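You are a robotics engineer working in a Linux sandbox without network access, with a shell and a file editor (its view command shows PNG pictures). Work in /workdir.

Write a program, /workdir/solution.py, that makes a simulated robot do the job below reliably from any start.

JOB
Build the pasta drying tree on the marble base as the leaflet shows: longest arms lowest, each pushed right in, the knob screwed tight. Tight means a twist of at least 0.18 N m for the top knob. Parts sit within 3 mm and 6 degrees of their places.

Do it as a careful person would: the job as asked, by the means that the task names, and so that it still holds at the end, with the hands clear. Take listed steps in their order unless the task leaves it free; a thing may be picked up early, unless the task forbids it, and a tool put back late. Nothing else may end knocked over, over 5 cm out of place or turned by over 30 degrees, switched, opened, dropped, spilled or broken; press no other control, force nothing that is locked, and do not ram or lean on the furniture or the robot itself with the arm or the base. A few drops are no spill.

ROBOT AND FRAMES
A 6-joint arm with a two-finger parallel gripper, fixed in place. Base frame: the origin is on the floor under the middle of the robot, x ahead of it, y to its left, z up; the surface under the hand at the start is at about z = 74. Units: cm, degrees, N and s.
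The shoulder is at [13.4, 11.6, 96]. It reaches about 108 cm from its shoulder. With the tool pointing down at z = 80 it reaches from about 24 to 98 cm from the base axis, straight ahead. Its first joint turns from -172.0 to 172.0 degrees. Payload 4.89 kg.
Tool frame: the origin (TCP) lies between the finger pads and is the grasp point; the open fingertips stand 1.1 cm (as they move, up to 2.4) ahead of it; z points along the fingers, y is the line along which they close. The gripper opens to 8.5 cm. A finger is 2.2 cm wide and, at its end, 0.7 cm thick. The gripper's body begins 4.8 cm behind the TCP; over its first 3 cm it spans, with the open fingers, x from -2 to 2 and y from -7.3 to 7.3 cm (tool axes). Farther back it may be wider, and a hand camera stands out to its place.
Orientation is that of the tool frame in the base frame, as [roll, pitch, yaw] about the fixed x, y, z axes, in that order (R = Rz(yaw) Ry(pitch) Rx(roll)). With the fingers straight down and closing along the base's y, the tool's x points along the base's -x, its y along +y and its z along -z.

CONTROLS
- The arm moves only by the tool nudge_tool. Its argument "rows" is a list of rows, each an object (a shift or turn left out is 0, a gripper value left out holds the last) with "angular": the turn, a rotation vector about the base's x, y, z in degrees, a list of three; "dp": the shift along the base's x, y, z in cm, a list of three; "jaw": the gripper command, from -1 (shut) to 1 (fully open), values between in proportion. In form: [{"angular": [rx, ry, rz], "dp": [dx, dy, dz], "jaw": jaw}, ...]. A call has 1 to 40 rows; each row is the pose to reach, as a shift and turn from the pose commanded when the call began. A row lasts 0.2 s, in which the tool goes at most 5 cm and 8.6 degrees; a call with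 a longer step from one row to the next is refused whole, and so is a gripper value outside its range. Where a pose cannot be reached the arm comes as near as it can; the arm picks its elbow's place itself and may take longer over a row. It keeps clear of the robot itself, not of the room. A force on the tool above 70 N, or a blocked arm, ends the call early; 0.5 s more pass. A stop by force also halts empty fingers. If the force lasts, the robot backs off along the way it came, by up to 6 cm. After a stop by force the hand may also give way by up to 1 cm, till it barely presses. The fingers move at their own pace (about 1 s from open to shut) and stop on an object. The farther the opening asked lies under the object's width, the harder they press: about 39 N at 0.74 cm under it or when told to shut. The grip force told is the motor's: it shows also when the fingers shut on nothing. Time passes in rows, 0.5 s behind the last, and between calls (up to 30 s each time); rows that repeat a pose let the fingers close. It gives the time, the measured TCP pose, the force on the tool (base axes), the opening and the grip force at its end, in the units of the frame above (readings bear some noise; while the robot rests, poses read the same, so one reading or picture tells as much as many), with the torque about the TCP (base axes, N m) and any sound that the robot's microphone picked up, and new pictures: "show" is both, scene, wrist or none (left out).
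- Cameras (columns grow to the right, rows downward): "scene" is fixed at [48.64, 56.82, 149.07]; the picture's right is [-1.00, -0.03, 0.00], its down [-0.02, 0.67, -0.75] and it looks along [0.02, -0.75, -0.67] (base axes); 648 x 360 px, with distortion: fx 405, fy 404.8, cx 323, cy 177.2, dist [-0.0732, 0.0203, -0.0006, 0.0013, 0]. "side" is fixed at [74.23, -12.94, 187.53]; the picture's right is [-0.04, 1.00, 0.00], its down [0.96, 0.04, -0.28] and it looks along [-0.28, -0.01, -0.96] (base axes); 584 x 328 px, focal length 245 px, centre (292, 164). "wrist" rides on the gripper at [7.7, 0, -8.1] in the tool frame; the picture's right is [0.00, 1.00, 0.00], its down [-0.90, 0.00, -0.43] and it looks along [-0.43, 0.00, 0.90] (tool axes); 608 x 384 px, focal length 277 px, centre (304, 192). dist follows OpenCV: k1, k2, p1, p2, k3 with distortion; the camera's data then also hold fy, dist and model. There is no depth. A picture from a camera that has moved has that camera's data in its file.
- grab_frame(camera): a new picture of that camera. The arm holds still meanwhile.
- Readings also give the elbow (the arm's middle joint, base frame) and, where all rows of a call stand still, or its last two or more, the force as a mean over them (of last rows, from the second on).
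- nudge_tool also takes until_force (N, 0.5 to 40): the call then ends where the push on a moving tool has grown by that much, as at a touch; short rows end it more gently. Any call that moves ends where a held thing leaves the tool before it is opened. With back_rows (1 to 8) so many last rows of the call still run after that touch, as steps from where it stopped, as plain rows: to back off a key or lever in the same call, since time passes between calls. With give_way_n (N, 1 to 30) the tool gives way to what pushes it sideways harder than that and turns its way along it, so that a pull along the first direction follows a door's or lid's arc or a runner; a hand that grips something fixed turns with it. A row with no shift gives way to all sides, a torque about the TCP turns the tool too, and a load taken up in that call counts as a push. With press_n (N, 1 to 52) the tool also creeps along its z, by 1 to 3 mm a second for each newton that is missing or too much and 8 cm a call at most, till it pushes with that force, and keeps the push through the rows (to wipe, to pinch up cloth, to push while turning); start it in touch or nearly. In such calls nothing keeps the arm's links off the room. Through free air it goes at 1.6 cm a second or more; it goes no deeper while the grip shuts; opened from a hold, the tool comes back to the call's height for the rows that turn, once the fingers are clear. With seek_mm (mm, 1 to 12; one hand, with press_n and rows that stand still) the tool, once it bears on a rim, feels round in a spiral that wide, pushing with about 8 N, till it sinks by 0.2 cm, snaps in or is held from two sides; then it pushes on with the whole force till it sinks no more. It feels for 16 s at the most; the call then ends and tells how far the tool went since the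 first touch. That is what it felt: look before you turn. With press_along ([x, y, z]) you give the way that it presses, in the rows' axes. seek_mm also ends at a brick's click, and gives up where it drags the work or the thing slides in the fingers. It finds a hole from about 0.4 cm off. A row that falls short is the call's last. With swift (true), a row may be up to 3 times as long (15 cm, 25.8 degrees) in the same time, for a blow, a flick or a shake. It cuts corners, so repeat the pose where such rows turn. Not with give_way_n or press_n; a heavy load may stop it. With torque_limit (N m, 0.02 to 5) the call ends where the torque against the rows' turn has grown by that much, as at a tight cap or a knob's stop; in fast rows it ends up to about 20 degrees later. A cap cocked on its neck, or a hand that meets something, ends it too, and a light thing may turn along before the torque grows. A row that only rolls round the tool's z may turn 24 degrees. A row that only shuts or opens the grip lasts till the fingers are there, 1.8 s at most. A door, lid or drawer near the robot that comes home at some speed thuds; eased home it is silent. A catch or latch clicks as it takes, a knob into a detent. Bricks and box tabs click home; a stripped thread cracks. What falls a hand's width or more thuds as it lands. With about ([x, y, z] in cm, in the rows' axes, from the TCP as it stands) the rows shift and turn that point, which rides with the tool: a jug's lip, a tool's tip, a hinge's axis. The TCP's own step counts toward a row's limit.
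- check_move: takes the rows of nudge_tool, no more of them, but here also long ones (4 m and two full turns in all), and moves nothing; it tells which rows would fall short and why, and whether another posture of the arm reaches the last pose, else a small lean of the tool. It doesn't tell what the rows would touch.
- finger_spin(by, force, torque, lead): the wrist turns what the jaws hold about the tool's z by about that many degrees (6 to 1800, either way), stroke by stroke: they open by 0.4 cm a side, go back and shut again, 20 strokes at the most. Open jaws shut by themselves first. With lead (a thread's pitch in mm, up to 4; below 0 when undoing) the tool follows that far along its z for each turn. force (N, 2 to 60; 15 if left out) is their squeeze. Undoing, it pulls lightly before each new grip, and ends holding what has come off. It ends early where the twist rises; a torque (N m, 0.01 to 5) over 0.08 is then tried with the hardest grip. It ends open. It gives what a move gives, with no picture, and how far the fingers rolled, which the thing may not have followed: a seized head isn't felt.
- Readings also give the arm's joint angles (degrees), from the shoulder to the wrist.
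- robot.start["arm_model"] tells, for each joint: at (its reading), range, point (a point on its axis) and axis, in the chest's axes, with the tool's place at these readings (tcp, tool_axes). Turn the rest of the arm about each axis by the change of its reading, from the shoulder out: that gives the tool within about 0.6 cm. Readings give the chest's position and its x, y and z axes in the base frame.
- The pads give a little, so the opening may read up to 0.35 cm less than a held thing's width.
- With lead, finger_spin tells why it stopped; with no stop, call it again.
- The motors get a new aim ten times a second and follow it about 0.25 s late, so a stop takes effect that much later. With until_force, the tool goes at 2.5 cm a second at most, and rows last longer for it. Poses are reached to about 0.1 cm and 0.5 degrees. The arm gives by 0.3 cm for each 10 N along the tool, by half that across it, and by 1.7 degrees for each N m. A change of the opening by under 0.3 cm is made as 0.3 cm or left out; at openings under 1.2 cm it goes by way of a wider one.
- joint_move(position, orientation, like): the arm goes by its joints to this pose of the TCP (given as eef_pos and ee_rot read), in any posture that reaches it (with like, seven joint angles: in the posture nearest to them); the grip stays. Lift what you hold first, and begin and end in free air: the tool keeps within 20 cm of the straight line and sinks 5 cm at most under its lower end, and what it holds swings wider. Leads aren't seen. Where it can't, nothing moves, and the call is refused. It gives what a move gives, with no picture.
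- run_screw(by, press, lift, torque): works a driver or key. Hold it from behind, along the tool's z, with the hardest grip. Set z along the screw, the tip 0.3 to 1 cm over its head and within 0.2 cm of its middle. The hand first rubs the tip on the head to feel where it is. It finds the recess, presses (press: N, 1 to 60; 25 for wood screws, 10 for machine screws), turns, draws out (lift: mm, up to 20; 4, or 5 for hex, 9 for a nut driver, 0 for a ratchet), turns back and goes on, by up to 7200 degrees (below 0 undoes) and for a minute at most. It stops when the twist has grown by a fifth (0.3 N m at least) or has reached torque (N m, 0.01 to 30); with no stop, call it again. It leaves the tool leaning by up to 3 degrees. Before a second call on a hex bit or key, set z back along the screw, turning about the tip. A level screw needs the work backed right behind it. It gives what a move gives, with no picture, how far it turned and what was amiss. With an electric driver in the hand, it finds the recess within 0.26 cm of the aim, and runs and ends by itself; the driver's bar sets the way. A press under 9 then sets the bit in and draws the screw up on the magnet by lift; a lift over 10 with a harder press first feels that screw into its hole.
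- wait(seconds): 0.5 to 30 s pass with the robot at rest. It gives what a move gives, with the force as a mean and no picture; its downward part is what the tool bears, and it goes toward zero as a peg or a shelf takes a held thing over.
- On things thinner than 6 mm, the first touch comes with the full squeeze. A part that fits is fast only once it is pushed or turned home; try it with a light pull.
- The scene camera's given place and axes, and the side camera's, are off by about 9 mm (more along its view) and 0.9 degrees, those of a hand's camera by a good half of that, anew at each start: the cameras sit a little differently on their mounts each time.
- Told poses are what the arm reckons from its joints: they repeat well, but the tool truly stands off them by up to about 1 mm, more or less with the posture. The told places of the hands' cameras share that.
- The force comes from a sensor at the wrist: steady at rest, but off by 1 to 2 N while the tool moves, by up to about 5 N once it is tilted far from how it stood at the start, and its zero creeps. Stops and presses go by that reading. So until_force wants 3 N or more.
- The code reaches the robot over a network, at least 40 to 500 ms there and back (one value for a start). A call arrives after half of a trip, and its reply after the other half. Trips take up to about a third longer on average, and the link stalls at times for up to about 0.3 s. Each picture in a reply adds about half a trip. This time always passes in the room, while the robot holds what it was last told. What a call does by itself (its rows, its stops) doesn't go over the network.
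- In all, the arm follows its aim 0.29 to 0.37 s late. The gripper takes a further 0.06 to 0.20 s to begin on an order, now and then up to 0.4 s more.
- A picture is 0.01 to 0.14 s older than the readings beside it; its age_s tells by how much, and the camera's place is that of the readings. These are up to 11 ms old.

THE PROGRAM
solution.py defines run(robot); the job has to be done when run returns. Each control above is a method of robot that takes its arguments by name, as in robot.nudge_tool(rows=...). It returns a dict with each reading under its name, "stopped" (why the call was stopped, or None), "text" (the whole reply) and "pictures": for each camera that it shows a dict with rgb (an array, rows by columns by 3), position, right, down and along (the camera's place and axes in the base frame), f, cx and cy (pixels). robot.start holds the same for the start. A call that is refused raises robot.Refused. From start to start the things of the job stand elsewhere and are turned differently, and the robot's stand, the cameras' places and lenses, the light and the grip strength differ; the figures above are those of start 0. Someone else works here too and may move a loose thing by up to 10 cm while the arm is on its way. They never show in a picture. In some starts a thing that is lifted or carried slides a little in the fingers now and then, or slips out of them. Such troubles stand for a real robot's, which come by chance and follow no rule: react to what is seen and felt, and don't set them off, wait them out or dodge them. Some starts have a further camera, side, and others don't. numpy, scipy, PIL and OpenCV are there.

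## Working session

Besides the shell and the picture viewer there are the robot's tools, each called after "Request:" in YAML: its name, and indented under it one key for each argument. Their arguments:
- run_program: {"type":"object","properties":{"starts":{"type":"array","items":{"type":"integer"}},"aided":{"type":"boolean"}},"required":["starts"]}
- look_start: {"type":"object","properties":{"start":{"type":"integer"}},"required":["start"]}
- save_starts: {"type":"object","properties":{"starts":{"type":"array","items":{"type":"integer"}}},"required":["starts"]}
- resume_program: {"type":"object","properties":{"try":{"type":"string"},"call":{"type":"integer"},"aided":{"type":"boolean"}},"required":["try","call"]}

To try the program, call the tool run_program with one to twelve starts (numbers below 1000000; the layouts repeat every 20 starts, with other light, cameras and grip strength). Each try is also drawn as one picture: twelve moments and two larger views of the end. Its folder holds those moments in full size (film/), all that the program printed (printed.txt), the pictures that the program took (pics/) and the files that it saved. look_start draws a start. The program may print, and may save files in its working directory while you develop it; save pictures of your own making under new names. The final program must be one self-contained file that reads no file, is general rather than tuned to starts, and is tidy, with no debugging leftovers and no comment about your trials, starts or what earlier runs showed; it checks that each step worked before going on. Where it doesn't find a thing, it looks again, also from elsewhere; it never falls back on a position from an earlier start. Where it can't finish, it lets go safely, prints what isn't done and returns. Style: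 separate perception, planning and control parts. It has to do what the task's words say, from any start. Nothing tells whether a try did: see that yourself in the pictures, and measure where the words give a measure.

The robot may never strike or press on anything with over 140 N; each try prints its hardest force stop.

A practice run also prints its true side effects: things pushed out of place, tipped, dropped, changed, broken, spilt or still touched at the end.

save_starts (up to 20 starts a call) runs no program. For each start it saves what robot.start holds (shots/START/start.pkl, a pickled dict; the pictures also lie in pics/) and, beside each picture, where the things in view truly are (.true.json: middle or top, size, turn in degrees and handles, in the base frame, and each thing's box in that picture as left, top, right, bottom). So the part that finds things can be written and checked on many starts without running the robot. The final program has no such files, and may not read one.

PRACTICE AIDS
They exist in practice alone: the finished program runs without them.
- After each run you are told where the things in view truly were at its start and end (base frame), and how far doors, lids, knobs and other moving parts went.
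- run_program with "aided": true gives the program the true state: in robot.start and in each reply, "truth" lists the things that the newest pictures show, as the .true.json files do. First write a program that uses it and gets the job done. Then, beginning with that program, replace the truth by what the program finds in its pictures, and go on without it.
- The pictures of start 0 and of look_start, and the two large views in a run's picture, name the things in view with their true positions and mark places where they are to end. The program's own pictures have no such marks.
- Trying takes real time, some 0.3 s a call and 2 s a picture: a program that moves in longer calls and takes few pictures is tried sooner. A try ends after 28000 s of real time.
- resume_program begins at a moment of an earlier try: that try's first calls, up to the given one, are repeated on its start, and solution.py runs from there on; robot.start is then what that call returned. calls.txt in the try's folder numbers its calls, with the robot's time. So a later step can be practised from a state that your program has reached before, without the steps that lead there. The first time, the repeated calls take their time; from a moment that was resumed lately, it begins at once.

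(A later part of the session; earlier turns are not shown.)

Request:
run_program:
  starts: [100,101,102,103,104,105,106,107,108,109,110,111]
  aided: true

```text
start 100: the program ran to its end; ended at 1930 s after 753 calls; force stops 0; side effects: wh pt medium0 is still touched; picture: runs/019_start100/film.png
truly, at the start (base frame, cm): marble base middle [57.2, -23.8, 88.0], turned -136.0 degrees; long sleeve middle [15.4, -61.5, 79.0], turned -179.0 degrees; pale hub middle [75.7, -11.9, 75.2], turned 151.0 degrees; long arm middle [77.2, 9.7, 76.1], turned -60.0 degrees; long arm middle [28.3, -35.0, 76.1], turned -18.0 degrees; long arm middle [66.1, 3.3, 76.1], turned -60.0 degrees; long arm middle [26.3, -41.1, 76.1], turned -18.0 degrees; short sleeve middle [23.6, -58.0, 75.8], turned 81.0 degrees; dark hub middle [51.0, -9.3, 75.2], turned -33.0 degrees; medium arm middle [71.6, 6.5, 76.1], turned -60.0 degrees; medium arm middle [24.3, -47.1, 76.1], turned -18.0 degrees; medium arm middle [29.3, -32.0, 76.1], turned -18.0 degrees; medium arm middle [68.9, 4.9, 76.1], turned -60.0 degrees; short sleeve middle [62.0, -40.6, 75.8], turned 151.0 degrees; pale hub middle [94.3, -18.8, 75.2], turned -37.0 degrees; short arm middle [63.3, 1.7, 76.1], turned -60.0 degrees
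truly, at the end (base frame, cm): marble base middle [57.2, -23.8, 88.0], turned -136.0 degrees; long sleeve middle [57.2, -23.8, 81.4], turned -122.0 degrees; pale hub middle [57.2, -23.8, 87.6], turned -2.0 degrees; long arm middle [57.6, -15.0, 87.3], turned -92.0 degrees; long arm middle [57.1, -32.6, 87.3], turned -90.0 degrees; long arm middle [48.4, -23.5, 87.3], turned -2.0 degrees; long arm middle [66.0, -24.3, 87.3], turned -4.0 degrees; short sleeve middle [57.3, -23.8, 90.6], turned 62.0 degrees; dark hub middle [57.2, -23.8, 93.6], turned -46.0 degrees; medium arm middle [64.7, -31.6, 93.5], turned 133.0 degrees; medium arm middle [52.2, -18.5, 93.4], turned 134.0 degrees; medium arm middle [62.5, -18.7, 93.4], turned 44.0 degrees; medium arm middle [52.0, -28.8, 93.4], turned -136.0 degrees; short sleeve middle [62.0, -40.6, 75.8], turned 151.0 degrees; pale hub middle [94.3, -18.8, 75.2], turned -37.0 degrees; short arm middle [63.3, 1.7, 76.1], turned -60.0 degrees
Setback: the dark hub is not where it was. Looking again.
Setback: the dark hub is not where it was. Looking again.
Setback: the dark hub is not where it was. Looking again.
Setback: the dark hub is not where it was. Looking again.
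Setback: the dark hub is not where it was. Looking again.
Setback: the dark hub is not where it was. Looking again.
Setback: the dark hub is not where it was. Looking again.
Setback: the dark hub is not where it was. Looking again.

start 101: the program ran to its end; ended at 1350 s after 460 calls; force stops 0; side effects: none; picture: runs/019_start101/film.png
truly, at the start (base frame, cm): marble base middle [65.1, -32.1, 88.0], turned 149.0 degrees; long sleeve middle [31.0, -83.1, 79.0], turned 92.0 degrees; pale hub middle [90.6, -31.7, 75.2], turned 87.0 degrees; long arm middle [83.0, -2.0, 76.1], turned -41.0 degrees; long arm middle [38.1, -55.7, 76.1], turned -17.0 degrees; long arm middle [74.6, -11.6, 76.1], turned -41.0 degrees; long arm middle [36.2, -61.8, 76.1], turned -17.0 degrees; short sleeve middle [17.9, -65.2, 75.8], turned 139.0 degrees; dark hub middle [73.2, -47.1, 75.2], turned -13.0 degrees; medium arm middle [78.8, -6.8, 76.1], turned -41.0 degrees; medium arm middle [34.4, -67.9, 76.1], turned -17.0 degrees; medium arm middle [39.1, -52.6, 76.1], turned -17.0 degrees; medium arm middle [76.7, -9.2, 76.1], turned -41.0 degrees; short sleeve middle [57.6, -45.2, 75.8], turned 44.0 degrees; pale hub middle [90.0, 3.5, 75.2], turned -126.0 degrees; short arm middle [72.5, -14.0, 76.1], turned -41.0 degrees
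truly, at the end (base frame, cm): marble base middle [65.1, -32.1, 88.0], turned 149.0 degrees; long sleeve middle [65.1, -32.1, 81.4], turned 136.0 degrees; pale hub middle [65.0, -32.1, 87.6], turned 104.0 degrees; long arm middle [62.7, -23.6, 87.3], turned -74.0 degrees; long arm middle [73.6, -29.8, 87.3], turned 15.0 degrees; long arm middle [56.4, -34.2, 87.3], turned 13.0 degrees; long arm middle [67.0, -40.7, 87.3], turned 103.0 degrees; short sleeve middle [65.1, -32.1, 96.6], turned -163.0 degrees; dark hub middle [65.1, -32.1, 93.6], turned -31.0 degrees; medium arm middle [71.4, -35.9, 93.4], turned -31.0 degrees; medium arm middle [58.9, -28.2, 93.4], turned -32.0 degrees; medium arm middle [61.4, -38.4, 93.4], turned -120.0 degrees; medium arm middle [68.8, -25.8, 93.4], turned 59.0 degrees; short sleeve middle [65.0, -32.1, 90.6], turned 56.0 degrees; pale hub middle [65.0, -32.1, 99.6], turned -166.0 degrees; short arm middle [63.6, -26.5, 99.4], turned -76.0 degrees
Setback: the medium arm does not go right in. Looking again.
Setback: the short sleeve is not where it was. Looking again.

start 102: the simulator could not run this start; take another

start 103: the program ran to its end; ended at 1649 s after 555 calls; force stops 0; side effects: none; picture: runs/019_start103/film.png
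truly, at the start (base frame, cm): marble base middle [56.2, -53.2, 88.0], turned 145.0 degrees; long sleeve middle [13.7, -78.0, 79.0], turned 46.0 degrees; pale hub middle [60.4, -34.9, 75.2], turned 140.0 degrees; long arm middle [93.0, -20.2, 76.1], turned -61.0 degrees; long arm middle [31.9, -57.9, 76.1], turned -31.0 degrees; long arm middle [81.8, -26.4, 76.1], turned -61.0 degrees; long arm middle [28.5, -63.4, 76.1], turned -31.0 degrees; short sleeve middle [30.0, -87.7, 75.8], turned -58.0 degrees; dark hub middle [82.5, -50.7, 75.2], turned -37.0 degrees; medium arm middle [87.4, -23.3, 76.1], turned -61.0 degrees; medium arm middle [25.2, -68.9, 76.1], turned -31.0 degrees; medium arm middle [33.5, -55.2, 76.1], turned -31.0 degrees; medium arm middle [84.6, -24.9, 76.1], turned -61.0 degrees; short sleeve middle [22.2, -87.7, 75.8], turned 120.0 degrees; pale hub middle [93.4, -34.5, 75.2], turned -124.0 degrees; short arm middle [79.0, -27.9, 76.1], turned -61.0 degrees
truly, at the end (base frame, cm): marble base middle [56.2, -53.2, 88.0], turned 145.0 degrees; long sleeve middle [56.2, -53.1, 81.4], turned 88.0 degrees; pale hub middle [56.2, -53.2, 99.6], turned 100.0 degrees; long arm middle [54.7, -44.5, 87.3], turned -80.0 degrees; long arm middle [47.5, -54.7, 87.3], turned -170.0 degrees; long arm middle [58.0, -61.8, 87.3], turned -78.0 degrees; long arm middle [64.9, -51.5, 87.3], turned 11.0 degrees; short sleeve middle [56.2, -53.2, 90.6], turned 21.0 degrees; dark hub middle [56.2, -53.2, 93.6], turned -36.0 degrees; medium arm middle [62.1, -57.5, 93.4], turned -36.0 degrees; medium arm middle [60.5, -47.2, 93.4], turned 55.0 degrees; medium arm middle [50.3, -48.9, 93.4], turned -36.0 degrees; medium arm middle [51.9, -59.2, 93.4], turned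 54.0 degrees; short sleeve middle [56.2, -53.2, 96.6], turned 168.0 degrees; pale hub middle [56.2, -53.2, 87.6], turned -80.0 degrees; short arm middle [55.3, -47.4, 99.4], turned -81.0 degrees
Setback: the dark hub is not where it was. Looking again.
Setback: the short arm does not go into its socket. Looking again.

start 104: the simulator could not run this start; take another

start 105: the program ran to its end; ended at 1305 s after 551 calls; force stops 0; side effects: wh pt short2 is still touched; picture: runs/019_start105/film.png
truly, at the start (base frame, cm): marble base middle [61.9, -34.3, 88.0], turned -146.0 degrees; long sleeve middle [41.3, -70.0, 79.0], turned 74.0 degrees; pale hub middle [71.7, -19.4, 75.2], turned 22.0 degrees; long arm middle [102.5, -8.4, 76.1], turned -73.0 degrees; long arm middle [42.3, -46.8, 76.1], turned -43.0 degrees; long arm middle [90.2, -12.1, 76.1], turned -73.0 degrees; long arm middle [37.9, -51.6, 76.1], turned -43.0 degrees; short sleeve middle [52.8, -59.9, 75.8], turned 114.0 degrees; dark hub middle [89.7, -29.4, 75.2], turned 165.0 degrees; medium arm middle [96.3, -10.2, 76.1], turned -73.0 degrees; medium arm middle [33.6, -56.3, 76.1], turned -43.0 degrees; medium arm middle [44.4, -44.5, 76.1], turned -43.0 degrees; medium arm middle [93.3, -11.1, 76.1], turned -73.0 degrees; short sleeve middle [70.6, -47.5, 75.8], turned -137.0 degrees; pale hub middle [109.5, 0.0, 75.2], turned 62.0 degrees; short arm middle [87.1, -13.0, 76.1], turned -73.0 degrees
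truly, at the end (base frame, cm): marble base middle [61.9, -34.3, 88.0], turned -146.0 degrees; long sleeve middle [61.9, -34.3, 81.4], turned 102.0 degrees; pale hub middle [61.9, -34.3, 99.6], turned 168.0 degrees; long arm middle [53.2, -32.6, 87.3], turned -11.0 degrees; long arm middle [60.2, -42.9, 87.3], turned -101.0 degrees; long arm middle [70.5, -36.0, 87.3], turned 169.0 degrees; long arm middle [63.6, -25.6, 87.3], turned 79.0 degrees; short sleeve middle [61.9, -34.3, 90.6], turned 134.0 degrees; dark hub middle [61.9, -34.2, 93.6], turned 124.0 degrees; medium arm middle [66.0, -40.3, 93.3], turned 124.0 degrees; medium arm middle [55.8, -38.2, 93.3], turned -147.0 degrees; medium arm middle [68.0, -30.2, 93.3], turned 33.0 degrees; medium arm middle [57.8, -28.2, 93.3], turned -56.0 degrees; short sleeve middle [61.9, -34.3, 96.6], turned 98.0 degrees; pale hub middle [61.9, -34.3, 87.6], turned 169.0 degrees; short arm middle [63.1, -28.6, 99.4], turned -102.0 degrees
Setback: the short sleeve is not where it was. Looking again.
Setback: the medium arm does not go into its socket. Looking again.
Setback: the short arm does not go into its socket. Looking again.
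Setback: the pose is out of reach. Looking again.
Setback: the pose is out of reach. Looking again.
Setback: the pose is out of reach. Looking again.
Setback: the pose is out of reach. Looking again.
Setback: the pose is out of reach. Looking again.
Setback: the pose is out of reach. Looking again.
Setback: the pose is out of reach. Looking again.

start 106: the program ran to its end; ended at 122 s after 55 calls; force stops 0; side effects: wh pt sleeve0 is still touched; picture: runs/019_start106/film.png
truly, at the start (base frame, cm): marble base middle [49.3, -45.4, 88.0], turned -41.0 degrees; long sleeve middle [35.3, -51.4, 79.0], turned -93.0 degrees; pale hub middle [65.3, -38.2, 75.2], turned -34.0 degrees; long arm middle [83.9, -22.4, 76.1], turned -62.0 degrees; long arm middle [30.4, -63.3, 76.1], turned -33.0 degrees; long arm middle [72.6, -28.4, 76.1], turned -62.0 degrees; long arm middle [26.9, -68.7, 76.1], turned -33.0 degrees; short sleeve middle [32.3, -83.4, 75.8], turned -77.0 degrees; dark hub middle [69.2, -47.6, 75.2], turned -10.0 degrees; medium arm middle [78.3, -25.4, 76.1], turned -62.0 degrees; medium arm middle [23.4, -74.0, 76.1], turned -33.0 degrees; medium arm middle [32.1, -60.6, 76.1], turned -33.0 degrees; medium arm middle [75.4, -26.9, 76.1], turned -62.0 degrees; short sleeve middle [24.3, -89.9, 75.8], turned 160.0 degrees; pale hub middle [100.7, -25.8, 75.2], turned 98.0 degrees; short arm middle [69.8, -29.9, 76.1], turned -62.0 degrees
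truly, at the end (base frame, cm): marble base middle [49.3, -45.4, 88.0], turned -41.0 degrees; long sleeve middle [51.4, -52.1, 103.6], turned -88.0 degrees; pale hub middle [65.3, -38.2, 75.2], turned -34.0 degrees; long arm middle [83.9, -22.4, 76.1], turned -62.0 degrees; long arm middle [30.4, -63.3, 76.1], turned -33.0 degrees; long arm middle [72.6, -28.4, 76.1], turned -62.0 degrees; long arm middle [26.9, -68.7, 76.1], turned -33.0 degrees; short sleeve middle [32.3, -83.4, 75.8], turned -77.0 degrees; dark hub middle [69.2, -47.6, 75.2], turned -10.0 degrees; medium arm middle [78.3, -25.4, 76.1], turned -62.0 degrees; medium arm middle [23.4, -74.0, 76.1], turned -33.0 degrees; medium arm middle [32.1, -60.6, 76.1], turned -33.0 degrees; medium arm middle [75.4, -26.9, 76.1], turned -62.0 degrees; short sleeve middle [24.3, -89.9, 75.8], turned 160.0 degrees; pale hub middle [100.7, -25.8, 75.2], turned 98.0 degrees; short arm middle [69.8, -29.9, 76.1], turned -62.0 degrees
Setback: the arm fell short of its aim. Looking again.
, goal, self.balls(), solids), [self.pose]
                     ~~~~~^^^^^^^^^^^^^^^^^^^^^^^^^^^^^^^^^^^^^^^
  File "solution.py", line 932, in route
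    direct = clearance(sweep(first, last, 1.5), balls, solids)
                       ~~~~~^^^^^^^^^^^^^^^^^^
  File "solution.py", line 900, in sweep
    return np.linspace(start, end, int(np.abs(end - start).max() / step) + 2)
                                   ~~~^^^^^^^^^^^^^^^^^^^^^^^^^^^^^^^^^^
ValueError: cannot convert float NaN to integer

start 107: the program ran to its end; ended at 1737 s after 680 calls; force stops 0; side effects: none; picture: runs/019_start107/film.png
truly, at the start (base frame, cm): marble base middle [49.6, -38.1, 88.0], turned 33.0 degrees; long sleeve middle [30.0, -75.1, 79.0], turned 71.0 degrees; pale hub middle [68.7, -23.8, 75.2], turned -95.0 degrees; long arm middle [83.3, -3.1, 76.1], turned -37.0 degrees; long arm middle [32.6, -48.2, 76.1], turned -40.0 degrees; long arm middle [75.5, -13.2, 76.1], turned -37.0 degrees; long arm middle [28.6, -53.2, 76.1], turned -40.0 degrees; short sleeve middle [35.9, -65.6, 75.8], turned -156.0 degrees; dark hub middle [68.3, -50.0, 75.2], turned 41.0 degrees; medium arm middle [79.4, -8.2, 76.1], turned -37.0 degrees; medium arm middle [24.5, -58.1, 76.1], turned -40.0 degrees; medium arm middle [34.7, -45.8, 76.1], turned -40.0 degrees; medium arm middle [77.5, -10.7, 76.1], turned -37.0 degrees; short sleeve middle [17.4, -63.5, 75.8], turned 151.0 degrees; pale hub middle [82.2, -43.1, 75.2], turned 46.0 degrees; short arm middle [73.6, -15.8, 76.1], turned -37.0 degrees
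truly, at the end (base frame, cm): marble base middle [49.6, -38.1, 88.0], turned 33.0 degrees; long sleeve middle [49.6, -38.1, 81.4], turned 138.0 degrees; pale hub middle [49.7, -38.1, 99.6], turned -102.0 degrees; long arm middle [51.5, -29.4, 87.3], turned -102.0 degrees; long arm middle [47.8, -46.7, 87.3], turned -102.0 degrees; long arm middle [58.3, -40.1, 87.3], turned -13.0 degrees; long arm middle [41.1, -36.1, 87.3], turned 167.0 degrees; short sleeve middle [49.7, -38.1, 90.6], turned -161.0 degrees; dark hub middle [49.7, -38.1, 93.6], turned 123.0 degrees; medium arm middle [45.8, -31.9, 93.4], turned -59.0 degrees; medium arm middle [55.8, -34.2, 93.4], turned 32.0 degrees; medium arm middle [43.4, -41.9, 93.4], turned 31.0 degrees; medium arm middle [53.5, -44.3, 93.4], turned -58.0 degrees; short sleeve middle [49.6, -38.1, 96.6], turned 98.0 degrees; pale hub middle [49.7, -38.1, 87.6], turned 168.0 degrees; short arm middle [50.9, -32.4, 99.4], turned 78.0 degrees
Setback: the pale hub is not where it was. Looking again.
Setback: the medium arm does not go into its socket. Looking again.

start 108: the program ran to its end; ended at 570 s after 209 calls; force stops 0; side effects: wh pt sleeve2 is still touched; picture: runs/019_start108/film.png
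truly, at the start (base frame, cm): marble base middle [49.8, -35.8, 88.0], turned -148.0 degrees; long sleeve middle [33.3, -67.1, 79.0], turned 144.0 degrees; pale hub middle [75.0, -29.8, 75.2], turned -8.0 degrees; long arm middle [86.6, -1.7, 76.1], turned -56.0 degrees; long arm middle [28.1, -50.0, 76.1], turned -41.0 degrees; long arm middle [75.9, -8.8, 76.1], turned -56.0 degrees; long arm middle [24.0, -54.9, 76.1], turned -41.0 degrees; short sleeve middle [44.6, -62.1, 75.8], turned -26.0 degrees; dark hub middle [64.4, -21.2, 75.2], turned 54.0 degrees; medium arm middle [81.2, -5.3, 76.1], turned -56.0 degrees; medium arm middle [19.8, -59.7, 76.1], turned -41.0 degrees; medium arm middle [30.2, -47.6, 76.1], turned -41.0 degrees; medium arm middle [78.6, -7.1, 76.1], turned -56.0 degrees; short sleeve middle [58.1, -48.9, 75.8], turned 133.0 degrees; pale hub middle [86.8, -25.2, 75.2], turned 176.0 degrees; short arm middle [73.3, -10.6, 76.1], turned -56.0 degrees
truly, at the end (base frame, cm): marble base middle [49.8, -35.8, 88.0], turned -148.0 degrees; long sleeve middle [49.8, -35.8, 81.4], turned -152.0 degrees; pale hub middle [75.0, -29.8, 75.2], turned -8.0 degrees; long arm middle [58.5, -37.8, 87.4], turned 167.0 degrees; long arm middle [47.9, -44.5, 87.4], turned -102.0 degrees; long arm middle [41.3, -33.8, 87.4], turned 167.0 degrees; long arm middle [51.9, -27.3, 87.4], turned 76.0 degrees; short sleeve middle [44.6, -62.1, 75.8], turned -26.0 degrees; dark hub middle [64.4, -21.2, 75.2], turned 54.0 degrees; medium arm middle [81.2, -5.3, 76.1], turned -56.0 degrees; medium arm middle [19.7, -59.8, 76.1], turned -41.0 degrees; medium arm middle [30.1, -47.7, 76.1], turned -41.0 degrees; medium arm middle [78.6, -7.1, 76.1], turned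 -56.0 degrees; short sleeve middle [56.1, -39.1, 103.8], turned -14.0 degrees; pale hub middle [49.9, -35.9, 87.6], turned 167.0 degrees; short arm middle [73.2, -10.6, 76.1], turned -56.0 degrees
Setback: the arm fell short of its aim. Looking again.
Setback: the arm fell short of its aim. Looking again.
, goal, self.balls(), solids), [self.pose]
                     ~~~~~^^^^^^^^^^^^^^^^^^^^^^^^^^^^^^^^^^^^^^^
  File "solution.py", line 932, in route
    direct = clearance(sweep(first, last, 1.5), balls, solids)
                       ~~~~~^^^^^^^^^^^^^^^^^^
  File "solution.py", line 900, in sweep
    return np.linspace(start, end, int(np.abs(end - start).max() / step) + 2)
                                   ~~~^^^^^^^^^^^^^^^^^^^^^^^^^^^^^^^^^^
ValueError: cannot convert float NaN to integer

start 109: the program ran to its end; ended at 2183 s after 885 calls; force stops 0; side effects: wh pt short0 is still touched; wh pt short2 is still touched; picture: runs/019_start109/film.png
truly, at the start (base frame, cm): marble base middle [59.6, -39.4, 88.0], turned 124.0 degrees; long sleeve middle [12.8, -71.3, 79.0], turned -53.0 degrees; pale hub middle [44.6, -31.3, 75.2], turned -152.0 degrees; long arm middle [80.6, -4.2, 76.1], turned -46.0 degrees; long arm middle [31.5, -54.9, 76.1], turned -49.0 degrees; long arm middle [71.4, -13.1, 76.1], turned -46.0 degrees; long arm middle [26.7, -59.1, 76.1], turned -49.0 degrees; short sleeve middle [44.4, -55.7, 75.8], turned 175.0 degrees; dark hub middle [79.6, -23.5, 75.2], turned -123.0 degrees; medium arm middle [76.0, -8.6, 76.1], turned -46.0 degrees; medium arm middle [21.9, -63.3, 76.1], turned -49.0 degrees; medium arm middle [34.0, -52.8, 76.1], turned -49.0 degrees; medium arm middle [73.7, -10.9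, 76.1], turned -46.0 degrees; short sleeve middle [36.6, -38.1, 75.8], turned -66.0 degrees; pale hub middle [73.6, -30.9, 75.2], turned -75.0 degrees; short arm middle [69.1, -15.3, 76.1], turned -46.0 degrees
truly, at the end (base frame, cm): marble base middle [58.5, -38.1, 88.1], turned 138.0 degrees; long sleeve middle [58.6, -38.0, 81.5], turned 11.0 degrees; pale hub middle [58.4, -38.1, 99.6], turned -170.0 degrees; long arm middle [57.9, -29.2, 87.3], turned -86.0 degrees; long arm middle [67.3, -37.3, 87.4], turned -175.0 degrees; long arm middle [59.2, -46.8, 87.3], turned -86.0 degrees; long arm middle [49.7, -38.5, 87.2], turned -177.0 degrees; short sleeve middle [58.5, -38.1, 90.6], turned 169.0 degrees; dark hub middle [58.5, -38.1, 93.6], turned -131.0 degrees; medium arm middle [53.0, -33.3, 93.3], turned -41.0 degrees; medium arm middle [64.1, -42.8, 93.4], turned -39.0 degrees; medium arm middle [63.3, -32.5, 93.4], turned 49.0 degrees; medium arm middle [53.5, -43.5, 93.3], turned -133.0 degrees; short sleeve middle [58.4, -38.0, 96.6], turned -92.0 degrees; pale hub middle [58.5, -38.1, 87.6], turned -86.0 degrees; short arm middle [57.1, -32.3, 99.3], turned -76.0 degrees
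Setback: the long arm does not go into its socket. Looking again.
Setback: the short arm does not go into its socket. Looking again.
Setback: the short arm is not in its socket. Looking again.
Setback: the pale hub is not where it was. Looking again.
Setback: the pale hub is not where it was. Looking again.
Setback: the pale hub is not where it was. Looking again.
Setback: the pale hub is not where it was. Looking again.
Setback: the pale hub is not where it was. Looking again.
Setback: the pale hub is not where it was. Looking again.

start 110: the program did not end by itself; ended at 62 s after 32 calls; force stops 0; side effects: none; picture: runs/019_start110/film.png
truly, at the start (base frame, cm): marble base middle [52.4, -46.9, 88.0], turned -29.0 degrees; long sleeve middle [34.1, -50.3, 79.0], turned -130.0 degrees; pale hub middle [79.3, -59.3, 75.2], turned -155.0 degrees; long arm middle [88.5, -8.9, 76.1], turned -37.0 degrees; long arm middle [31.7, -62.9, 76.1], turned -32.0 degrees; long arm middle [80.7, -19.1, 76.1], turned -37.0 degrees; long arm middle [28.2, -68.3, 76.1], turned -32.0 degrees; short sleeve middle [48.4, -65.9, 75.8], turned -158.0 degrees; dark hub middle [67.9, -29.4, 75.2], turned -180.0 degrees; medium arm middle [84.6, -14.0, 76.1], turned -37.0 degrees; medium arm middle [24.8, -73.7, 76.1], turned -32.0 degrees; medium arm middle [33.4, -60.2, 76.1], turned -32.0 degrees; medium arm middle [82.7, -16.5, 76.1], turned -37.0 degrees; short sleeve middle [38.1, -79.9, 75.8], turned -61.0 degrees; pale hub middle [88.6, -31.1, 75.2], turned 75.0 degrees; short arm middle [78.8, -21.6, 76.1], turned -37.0 degrees
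truly, at the end (base frame, cm): marble base middle [52.4, -46.9, 88.0], turned -29.0 degrees; long sleeve middle [34.1, -50.3, 79.0], turned -130.0 degrees; pale hub middle [79.3, -59.3, 75.2], turned -155.0 degrees; long arm middle [88.5, -8.9, 76.1], turned -37.0 degrees; long arm middle [31.7, -62.9, 76.1], turned -32.0 degrees; long arm middle [80.7, -19.1, 76.1], turned -37.0 degrees; long arm middle [28.2, -68.3, 76.1], turned -32.0 degrees; short sleeve middle [48.4, -65.9, 75.8], turned -158.0 degrees; dark hub middle [67.9, -29.4, 75.2], turned -180.0 degrees; medium arm middle [84.6, -14.0, 76.1], turned -37.0 degrees; medium arm middle [24.8, -73.7, 76.1], turned -32.0 degrees; medium arm middle [33.4, -60.2, 76.1], turned -32.0 degrees; medium arm middle [82.7, -16.5, 76.1], turned -37.0 degrees; short sleeve middle [38.1, -79.9, 75.8], turned -61.0 degrees; pale hub middle [88.6, -31.1, 75.2], turned 75.0 degrees; short arm middle [78.8, -21.6, 76.1], turned -37.0 degrees

start 111: the program did not end by itself; ended at 80 s after 32 calls; force stops 0; side effects: none; picture: runs/019_start111/film.png
truly, at the start (base frame, cm): marble base middle [65.7, -29.7, 88.0], turned 46.0 degrees; long sleeve middle [56.0, -38.4, 79.0], turned 73.0 degrees; pale hub middle [90.6, -24.1, 75.2], turned 146.0 degrees; long arm middle [80.8, -3.9, 76.1], turned -19.0 degrees; long arm middle [40.3, -51.4, 76.1], turned -50.0 degrees; long arm middle [76.7, -16.0, 76.1], turned -19.0 degrees; long arm middle [35.4, -55.6, 76.1], turned -50.0 degrees; short sleeve middle [45.6, -41.7, 75.8], turned 175.0 degrees; dark hub middle [82.9, -42.8, 75.2], turned 66.0 degrees; medium arm middle [78.8, -10.0, 76.1], turned -19.0 degrees; medium arm middle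 [30.5, -59.7, 76.1], turned -50.0 degrees; medium arm middle [42.7, -49.4, 76.1], turned -50.0 degrees; medium arm middle [77.8, -13.0, 76.1], turned -19.0 degrees; short sleeve middle [75.5, -39.4, 75.8], turned 120.0 degrees; pale hub middle [105.5, -0.9, 75.2], turned 7.0 degrees; short arm middle [75.7, -19.1, 76.1], turned -19.0 degrees
truly, at the end (base frame, cm): marble base middle [65.7, -29.7, 88.0], turned 46.0 degrees; long sleeve middle [56.0, -38.4, 79.0], turned 73.0 degrees; pale hub middle [90.6, -24.1, 75.2], turned 146.0 degrees; long arm middle [80.8, -3.9, 76.1], turned -19.0 degrees; long arm middle [40.3, -51.4, 76.1], turned -50.0 degrees; long arm middle [76.7, -16.0, 76.1], turned -19.0 degrees; long arm middle [35.4, -55.6, 76.1], turned -50.0 degrees; short sleeve middle [45.6, -41.7, 75.8], turned 175.0 degrees; dark hub middle [82.9, -42.8, 75.2], turned 66.0 degrees; medium arm middle [78.8, -10.0, 76.1], turned -19.0 degrees; medium arm middle [30.5, -59.7, 76.1], turned -50.0 degrees; medium arm middle [42.7, -49.4, 76.1], turned -50.0 degrees; medium arm middle [77.8, -13.0, 76.1], turned -19.0 degrees; short sleeve middle [75.5, -39.4, 75.8], turned 120.0 degrees; pale hub middle [105.5, -0.9, 75.2], turned 7.0 degrees; short arm middle [75.7, -19.1, 76.1], turned -19.0 degrees
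```

```bash
cd /workdir; ls; wc -l src/*.py dev/*.py; cat mk.sh
```

```text
dev
env.py
fake.py
lg.py
mk.sh
ortho.py
ortho2.py
pics
runs
shots
solution.py
src
start0
t.py
t2.py
t_kin.py
t_plan.py
tr.py
v
vw.py
   114 src/a0_base.py
   113 src/a1_things.py
   105 src/a2_see.py
   160 src/a2b_fit.py
    60 src/a2bb_rod.py
   242 src/a2c_find.py
   161 src/a3_plan.py
   254 src/a3b_grasp.py
   130 src/a4_control.py
   341 src/a5_job.py
    18 dev/e1.py
    23 dev/e10.py
    42 dev/e11.py
    38 dev/e12.py
    15 dev/e13.py
    15 dev/e2.py
    22 dev/e3.py
    17 dev/e4.py
    26 dev/e5.py
    16 dev/e6.py
    20 dev/e7.py
    20 dev/e8.py
    28 dev/e9.py
   118 dev/lib0.py
    71 dev/rec.py
     6 dev/x.py
  2175 total
#!/bin/bash
cd /workdir; if [ "$1" = final ]; then cat src/a*.py > solution.py; else cat src/a*.py dev/rec.py "$@" > solution.py; fi; python -m pyflakes solution.py 2>/dev/null; python -c "import ast;ast.parse(open('solution.py').read())"
```

```bash
cd /workdir; cat src/a0_base.py src/a1_things.py src/a2_see.py
```

```text
"""Builds the pasta drying tree on its marble base.

The hand camera surveys the table. Then, in the leaflet's order, each part is looked at again,
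gripped, measured in the hand against the rod or its socket, and put in under a force limit.
Sections: geometry, things, perception, planning, control, job. Units: cm, degrees, N.
"""
from dataclasses import dataclass
from functools import cached_property
from itertools import islice, product

import cv2
import numpy as np
from scipy.optimize import least_squares
from scipy.spatial.transform import Rotation


class Trouble(Exception):
    """A step did not work."""


class Slipped(Trouble):
    """The hand has lost its part."""


# ======================================================================================
# Geometry. A pose is a 4 x 4 matrix.
# ======================================================================================

UP = np.array([0.0, 0.0, 1.0])


def unit(v):
    return np.asarray(v, float) / np.linalg.norm(v, axis=-1, keepdims=True)


def dot(a, b):
    return np.sum(a * b, -1)


def heading(degrees):
    """The level unit vector with this azimuth."""
    a = np.radians(degrees)
    return np.stack([np.cos(a), np.sin(a), np.zeros_like(a)], -1)


def azimuth(v):
    return np.degrees(np.arctan2(v[1], v[0]))


def wrap(angle, period=360.0):
    return (angle + period / 2) % period - period / 2


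def turn(*vector):
    """The rotation matrix of a rotation vector."""
    return Rotation.from_rotvec(vector, degrees=True).as_matrix()


def turn_vector(matrix):
    return Rotation.from_matrix(matrix).as_rotvec(degrees=True)


def pose(position=(0, 0, 0), rotation=np.eye(3)):
    result = np.eye(4)
    result[:3, :3], result[:3, 3] = rotation, position
    return result


def inverse(frame):
    return pose(-frame[:3, :3].T @ frame[:3, 3], frame[:3, :3].T)


def place(frame, points):
    """Points given in the frame, in the frame's parent."""
    return np.asarray(points) @ frame[:3, :3].T + frame[:3, 3]


def shifted(frame, shift):
    return pose(frame[:3, 3] + shift, frame[:3, :3])


def backed(frame, distance):
    """The frame drawn back along its own z."""
    return frame @ pose(-distance * UP)


def nudged(frame, change):
    """The frame shifted by change[:3] and turned by change[3:], both in its own axes."""
    return frame @ pose(change[:3], turn(*change[3:]))


def offset(frame, other):
    """The change that nudges the frame onto the other."""
    step = inverse(frame) @ other
    return np.r_[step[:3, 3], turn_vector(step[:3, :3])]


def upright(position, yaw=0.0):
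    return pose(position, turn(0, 0, yaw))


def lying(position, yaw):
    """A frame whose z is level at this azimuth and whose x points up."""
    return pose(position, np.c_[UP, np.cross(heading(yaw), UP), heading(yaw)])


def leaning(yaw, tilt):
    """Tool axes with the camera side toward yaw and the fingers tilted that way from straight down."""
    return turn(0, 0, yaw) @ np.diag([1.0, -1.0, -1.0]) @ turn(0, tilt, 0)


def box_corners(*spans):
    return np.array(list(product(*spans)), float)


# ======================================================================================
# Things: the robot's hand and the parts of the kit.
# ======================================================================================

TABLE = 74.0
WIDEST = 8.53
CAMERA_MOUNT = pose([7.69, 0.0, -8.11], turn(0, -25.5, 0) @ turn(0, 0, 90))


def fingertip(opening):
    """How far the fingertips stand ahead of the TCP."""
    return 1.1 + np.sqrt(5.7 ** 2 - (opening / 2 - 0.6) ** 2) - 4.37


@dataclass(frozen=True, eq=False)
class Kind:
    """A turned shape about the z axis, with its origin in its middle."""
    name: str
    family: str
    profile: np.ndarray  # (radius, z) from bottom to top
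    dark: bool = False

    @property
    def length(self):
        return 2 * self.profile[-1, 1]

    @property
    def radius(self):
        return self.profile[:, 0].max()

    @property
    def sockets(self):
        """The azimuths of a hub's sockets; the faces of its square bore lie at 0, 90, ..."""
        return [yaw + 45 * self.dark for yaw in range(0, 360, 90) if self.family == "hub"]


def mirrored(length, *end):
    """The profile of a shape with two like ends, each given as (radius, distance from the end)."""
    half = np.array(end) - (0, length / 2)
    return np.r_[half, half[::-1] * (1, -1)]


SLEEVE_END = (1.5, 0), (1.5, 0.5), (1.2, 1.4)
LONG_SLEEVE = Kind("long sleeve", "sleeve", mirrored(10.0, *SLEEVE_END))
SHORT_SLEEVE = Kind("short sleeve", "sleeve", mirrored(3.6, *SLEEVE_END))
PALE_HUB = Kind("pale hub", "hub", mirrored(2.4, (2.65, 0), (2.8, 0.15)))
DARK_HUB = Kind("dark hub", "hub", PALE_HUB.profile, dark=True)
ARMS = LONG_ARM, MEDIUM_ARM, SHORT_ARM = [Kind(f"{size} arm", "arm", mirrored(length, (0.35, 0), (0.5, 0.15)))
                                          for size, length in (("long", 16.0), ("medium", 13.0), ("short", 10.0))]
KNOB = Kind("knob", "knob", np.array([(1.15, -2.02), (1.15, -0.57), (1.7, 0.03), (1.7, 0.93), (1.18, 1.53),
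                                      (0.05, 2.02)]), dark=True)
STUD = Kind("stud", "base", np.array([(0.3, -0.69), (0.3, 0.5), (0.25, 0.62), (0.15, 0.69)]))
MARBLE = Kind("marble base", "base", mirrored(2.4, (8.3, 0), (8.5, 0.2)))

LEAFLET_STEPS = ([LONG_SLEEVE, PALE_HUB] + [LONG_ARM] * 4 + [SHORT_SLEEVE, DARK_HUB] + [MEDIUM_ARM] * 4
                 + [SHORT_SLEEVE, PALE_HUB] + [SHORT_ARM] * 4 + [KNOB])

SQUARE_BORE, ROUND_BORE, SOCKET_WIDTH, SOCKET_DEPTH = 0.86, 1.2, 1.05, 2.0
DROOP = 3.0  # of an arm in its socket
ROD_WIDTH, THREAD_PITCH = 0.8, 1.0  # the pitch in mm
ROD_SHOULDER = 25.5  # above the middle of the marble
RACK_HEIGHT = 2.09  # of an arm's axis above the table
LEAFLET_WIDTH, LEAFLET_HEIGHT, LEAFLET_DEPTH = 42.0, 26.7, 13.0


@dataclass
class Solid:
    """A box (three half sizes) or a cylinder along z (radius and half length)."""
    frame: np.ndarray
    half: tuple

    def distance(self, points):
        local = np.abs((points - self.frame[:3, 3]) @ self.frame[:3, :3])
        if len(self.half) == 2:
            local = np.stack([np.hypot(local[..., 0], local[..., 1]), local[..., 2]], -1)
        over = local - self.half
        return np.linalg.norm(np.maximum(over, 0), axis=-1) + np.minimum(over.max(-1), 0)

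    def hides(self, points, eye):
        """Which points lie in or behind the solid, as seen from the eye."""
        start, way = place(inverse(self.frame), eye), (points - eye) @ self.frame[:3, :3] + 1e-9
        half = np.array(self.half)[[-len(self.half), 1 if len(self.half) == 3 else 0, -1]]
        one, other = (half - start) / way, (-half - start) / way
        enters, leaves = np.minimum(one, other).max(-1), np.maximum(one, other).min(-1)
        if len(self.half) == 2:
            square = dot(way[..., :2], way[..., :2])
            middle = -(way[..., :2] @ start[:2]) / square
            root = np.sqrt(np.maximum(middle ** 2 - (start[:2] @ start[:2] - half[0] ** 2) / square, 0))
            enters, leaves = np.maximum(enters, middle - root), np.minimum(leaves, middle + root)
        return np.maximum(enters, 0) < np.minimum(leaves, 1)


@dataclass(eq=False)
class Part:
    kind: Kind
    pose: np.ndarray

    @property
    def centre(self):
        return self.pose[:3, 3]

    def solid(self, margin=0.0):
        return Solid(self.pose, (self.kind.radius + margin, self.kind.length / 2 + margin))


def leaflet_solids(frame, margin):
    """The leaning sheet and the prop behind it; the frame lies mid on its lower edge, x toward the prop."""
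    lean = np.degrees(np.arctan2(LEAFLET_DEPTH, LEAFLET_HEIGHT))
    sheet = frame @ pose([LEAFLET_DEPTH / 2, 0, LEAFLET_HEIGHT / 2], turn(0, lean, 0))
    half = np.array([0.2, LEAFLET_WIDTH / 2, np.hypot(LEAFLET_DEPTH, LEAFLET_HEIGHT) / 2])
    return [Solid(sheet, half + margin), Solid(sheet @ pose([6, 0, -3]), half + (6, 0, -3) + margin),
            Solid(frame @ pose([10, 0, 0]), half * (0, 1, 0) + (10, 0, 0.5) + margin)]

# ======================================================================================
# Perception
# ======================================================================================

@dataclass
class HandCamera:
    """What is learnt about the hand camera while the job runs."""
    error: tuple = (0.0,) * 6  # its true place against the told one, in its own axes
    cast: float = 0.0  # the warmth that grey has in its pictures


def ramp(value, low, high):
    return np.clip((value - low) / (high - low), 0, 1)


def warmth(rgb):
    return np.log((rgb[..., 0] + 8.0) / (rgb[..., 2] + 8.0))


def brightness(rgb):
    return np.log(rgb[..., 1] + 8.0)


class View:
    """One picture from the hand camera."""

    def __init__(self, picture, hand_camera, opening):
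        self.rgb = np.asarray(picture["rgb"])
        axes = np.c_[picture["right"], picture["down"], picture["along"]]
        self.told = pose(picture["position"], Rotation.from_matrix(axes).as_matrix())
        self.smooth = cv2.GaussianBlur(np.float32(self.rgb), (0, 0), 0.6)
        self.tool = self.told @ inverse(CAMERA_MOUNT)
        self.focal, self.centre = picture["f"], np.array([picture["cx"], picture["cy"]])
        self.hand_camera, self.opening = hand_camera, opening

    @property
    def camera(self):
        return nudged(self.told, self.hand_camera.error)

    @cached_property
    def edge_energy(self):
        """The products of the picture's slopes, xx, xy and yy, blurred so that a thin line counts as one edge."""
        dx, dy = (cv2.Sobel(self.smooth, -1, *order, scale=1 / 8) for order in ((1, 0), (0, 1)))
        return cv2.GaussianBlur(np.dstack([dot(dx, dx), dot(dx, dy), dot(dy, dy)]), (0, 0), 0.8)

    def project(self, points):
        local = place(inverse(self.camera), points)
        return self.centre + self.focal * local[..., :2] / np.maximum(local[..., 2:], 0.5)

    def colours(self, pixels):
        """The colours at a two-dimensional array of pixels."""
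        return cv2.remap(self.smooth, np.float32(pixels), None, cv2.INTER_LINEAR, borderMode=cv2.BORDER_REPLICATE)

    def shows(self, pixels, margin=4):
        """Which pixels lie inside the picture."""
        return np.all((pixels > margin) & (pixels < np.array(self.rgb.shape[1::-1]) - margin - 1), -1)

    def rays(self, pixels):
        """Lines of sight in the camera's own axes."""
        return unit(np.c_[(pixels - self.centre) / self.focal, np.ones(len(pixels))])

    def hand_mask(self, margin):
        """The pixels that the gripper covers, and those within the margin of them."""
        mask = np.zeros(self.rgb.shape[:2], np.uint8)
        gap, tip = self.opening / 2, fingertip(self.opening)
        pad = np.r_[box_corners((-1.1, 1.1), (gap, gap + 0.75), [tip]),
                    box_corners((-1.1, 1.1), (gap, gap + 1.3), (tip - 0.65, tip - 3.8))]
        link = np.r_[box_corners((-1.9, 1.9), (gap - 0.3, gap + 2.2), [tip - 3.9]),
                     box_corners((-1.9, 1.9), (0, 7.3), [-6.0])]
        for piece, side in product((pad, link), (1, -1)):
            outline = cv2.convexHull(self.project(place(self.tool, piece * (1, side, 1))).astype(np.int32))
            cv2.fillConvexPoly(mask, outline, 1)
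        return cv2.dilate(mask, np.ones((2 * margin + 1,) * 2, np.uint8)) > 0


def calibrate(views):
    """The mount error that best makes the lines of sight to matching spots meet."""
    sift, matcher = cv2.SIFT_create(1200, contrastThreshold=0.02, enable_precise_upscale=True), cv2.BFMatcher()
    spots = []
    for view in views:
        keys, looks = sift.detectAndCompute(cv2.cvtColor(view.rgb, cv2.COLOR_RGB2GRAY), np.uint8(~view.hand_mask(25)))
        spots.append((view.rays(np.array([key.pt for key in keys]).reshape(-1, 2)), looks))
    pairs = np.array([(i, j, *spots[i][0][best.queryIdx], *spots[j][0][best.trainIdx])
                      for i in range(len(views)) for j in range(i) if min(len(spots[i][0]), len(spots[j][0])) > 1
                      for best, second in matcher.knnMatch(spots[i][1], spots[j][1], 2)
                      if best.distance < 0.7 * second.distance])
    told = np.array([view.told for view in views])

    def misses(error, chosen):
        cameras = told @ nudged(np.eye(4), error)
        one, other = cameras[chosen[:, 0].astype(int)], cameras[chosen[:, 1].astype(int)]
        ray = np.einsum("nij,nj->ni", one[:, :3, :3], chosen[:, 2:5])
        other_ray = np.einsum("nij,nj->ni", other[:, :3, :3], chosen[:, 5:8])
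        baseline = (one - other)[:, :3, 3]
        normal, other_normal = np.cross(baseline, ray), np.cross(baseline, other_ray)
        spread = np.sqrt(dot(normal, normal) + dot(other_normal, other_normal)) + 1e-9
        return views[0].focal * dot(normal, other_ray) / spread

    error = np.zeros(6)
    for gate in (15.0, 4.0, 1.5):
        chosen = pairs[np.abs(misses(error, pairs)) < gate]
        error = least_squares(lambda e: np.r_[misses(e, chosen), np.tile(e / 8, 100)], error,
                              loss="cauchy", f_scale=gate / 4).x
    return error
```

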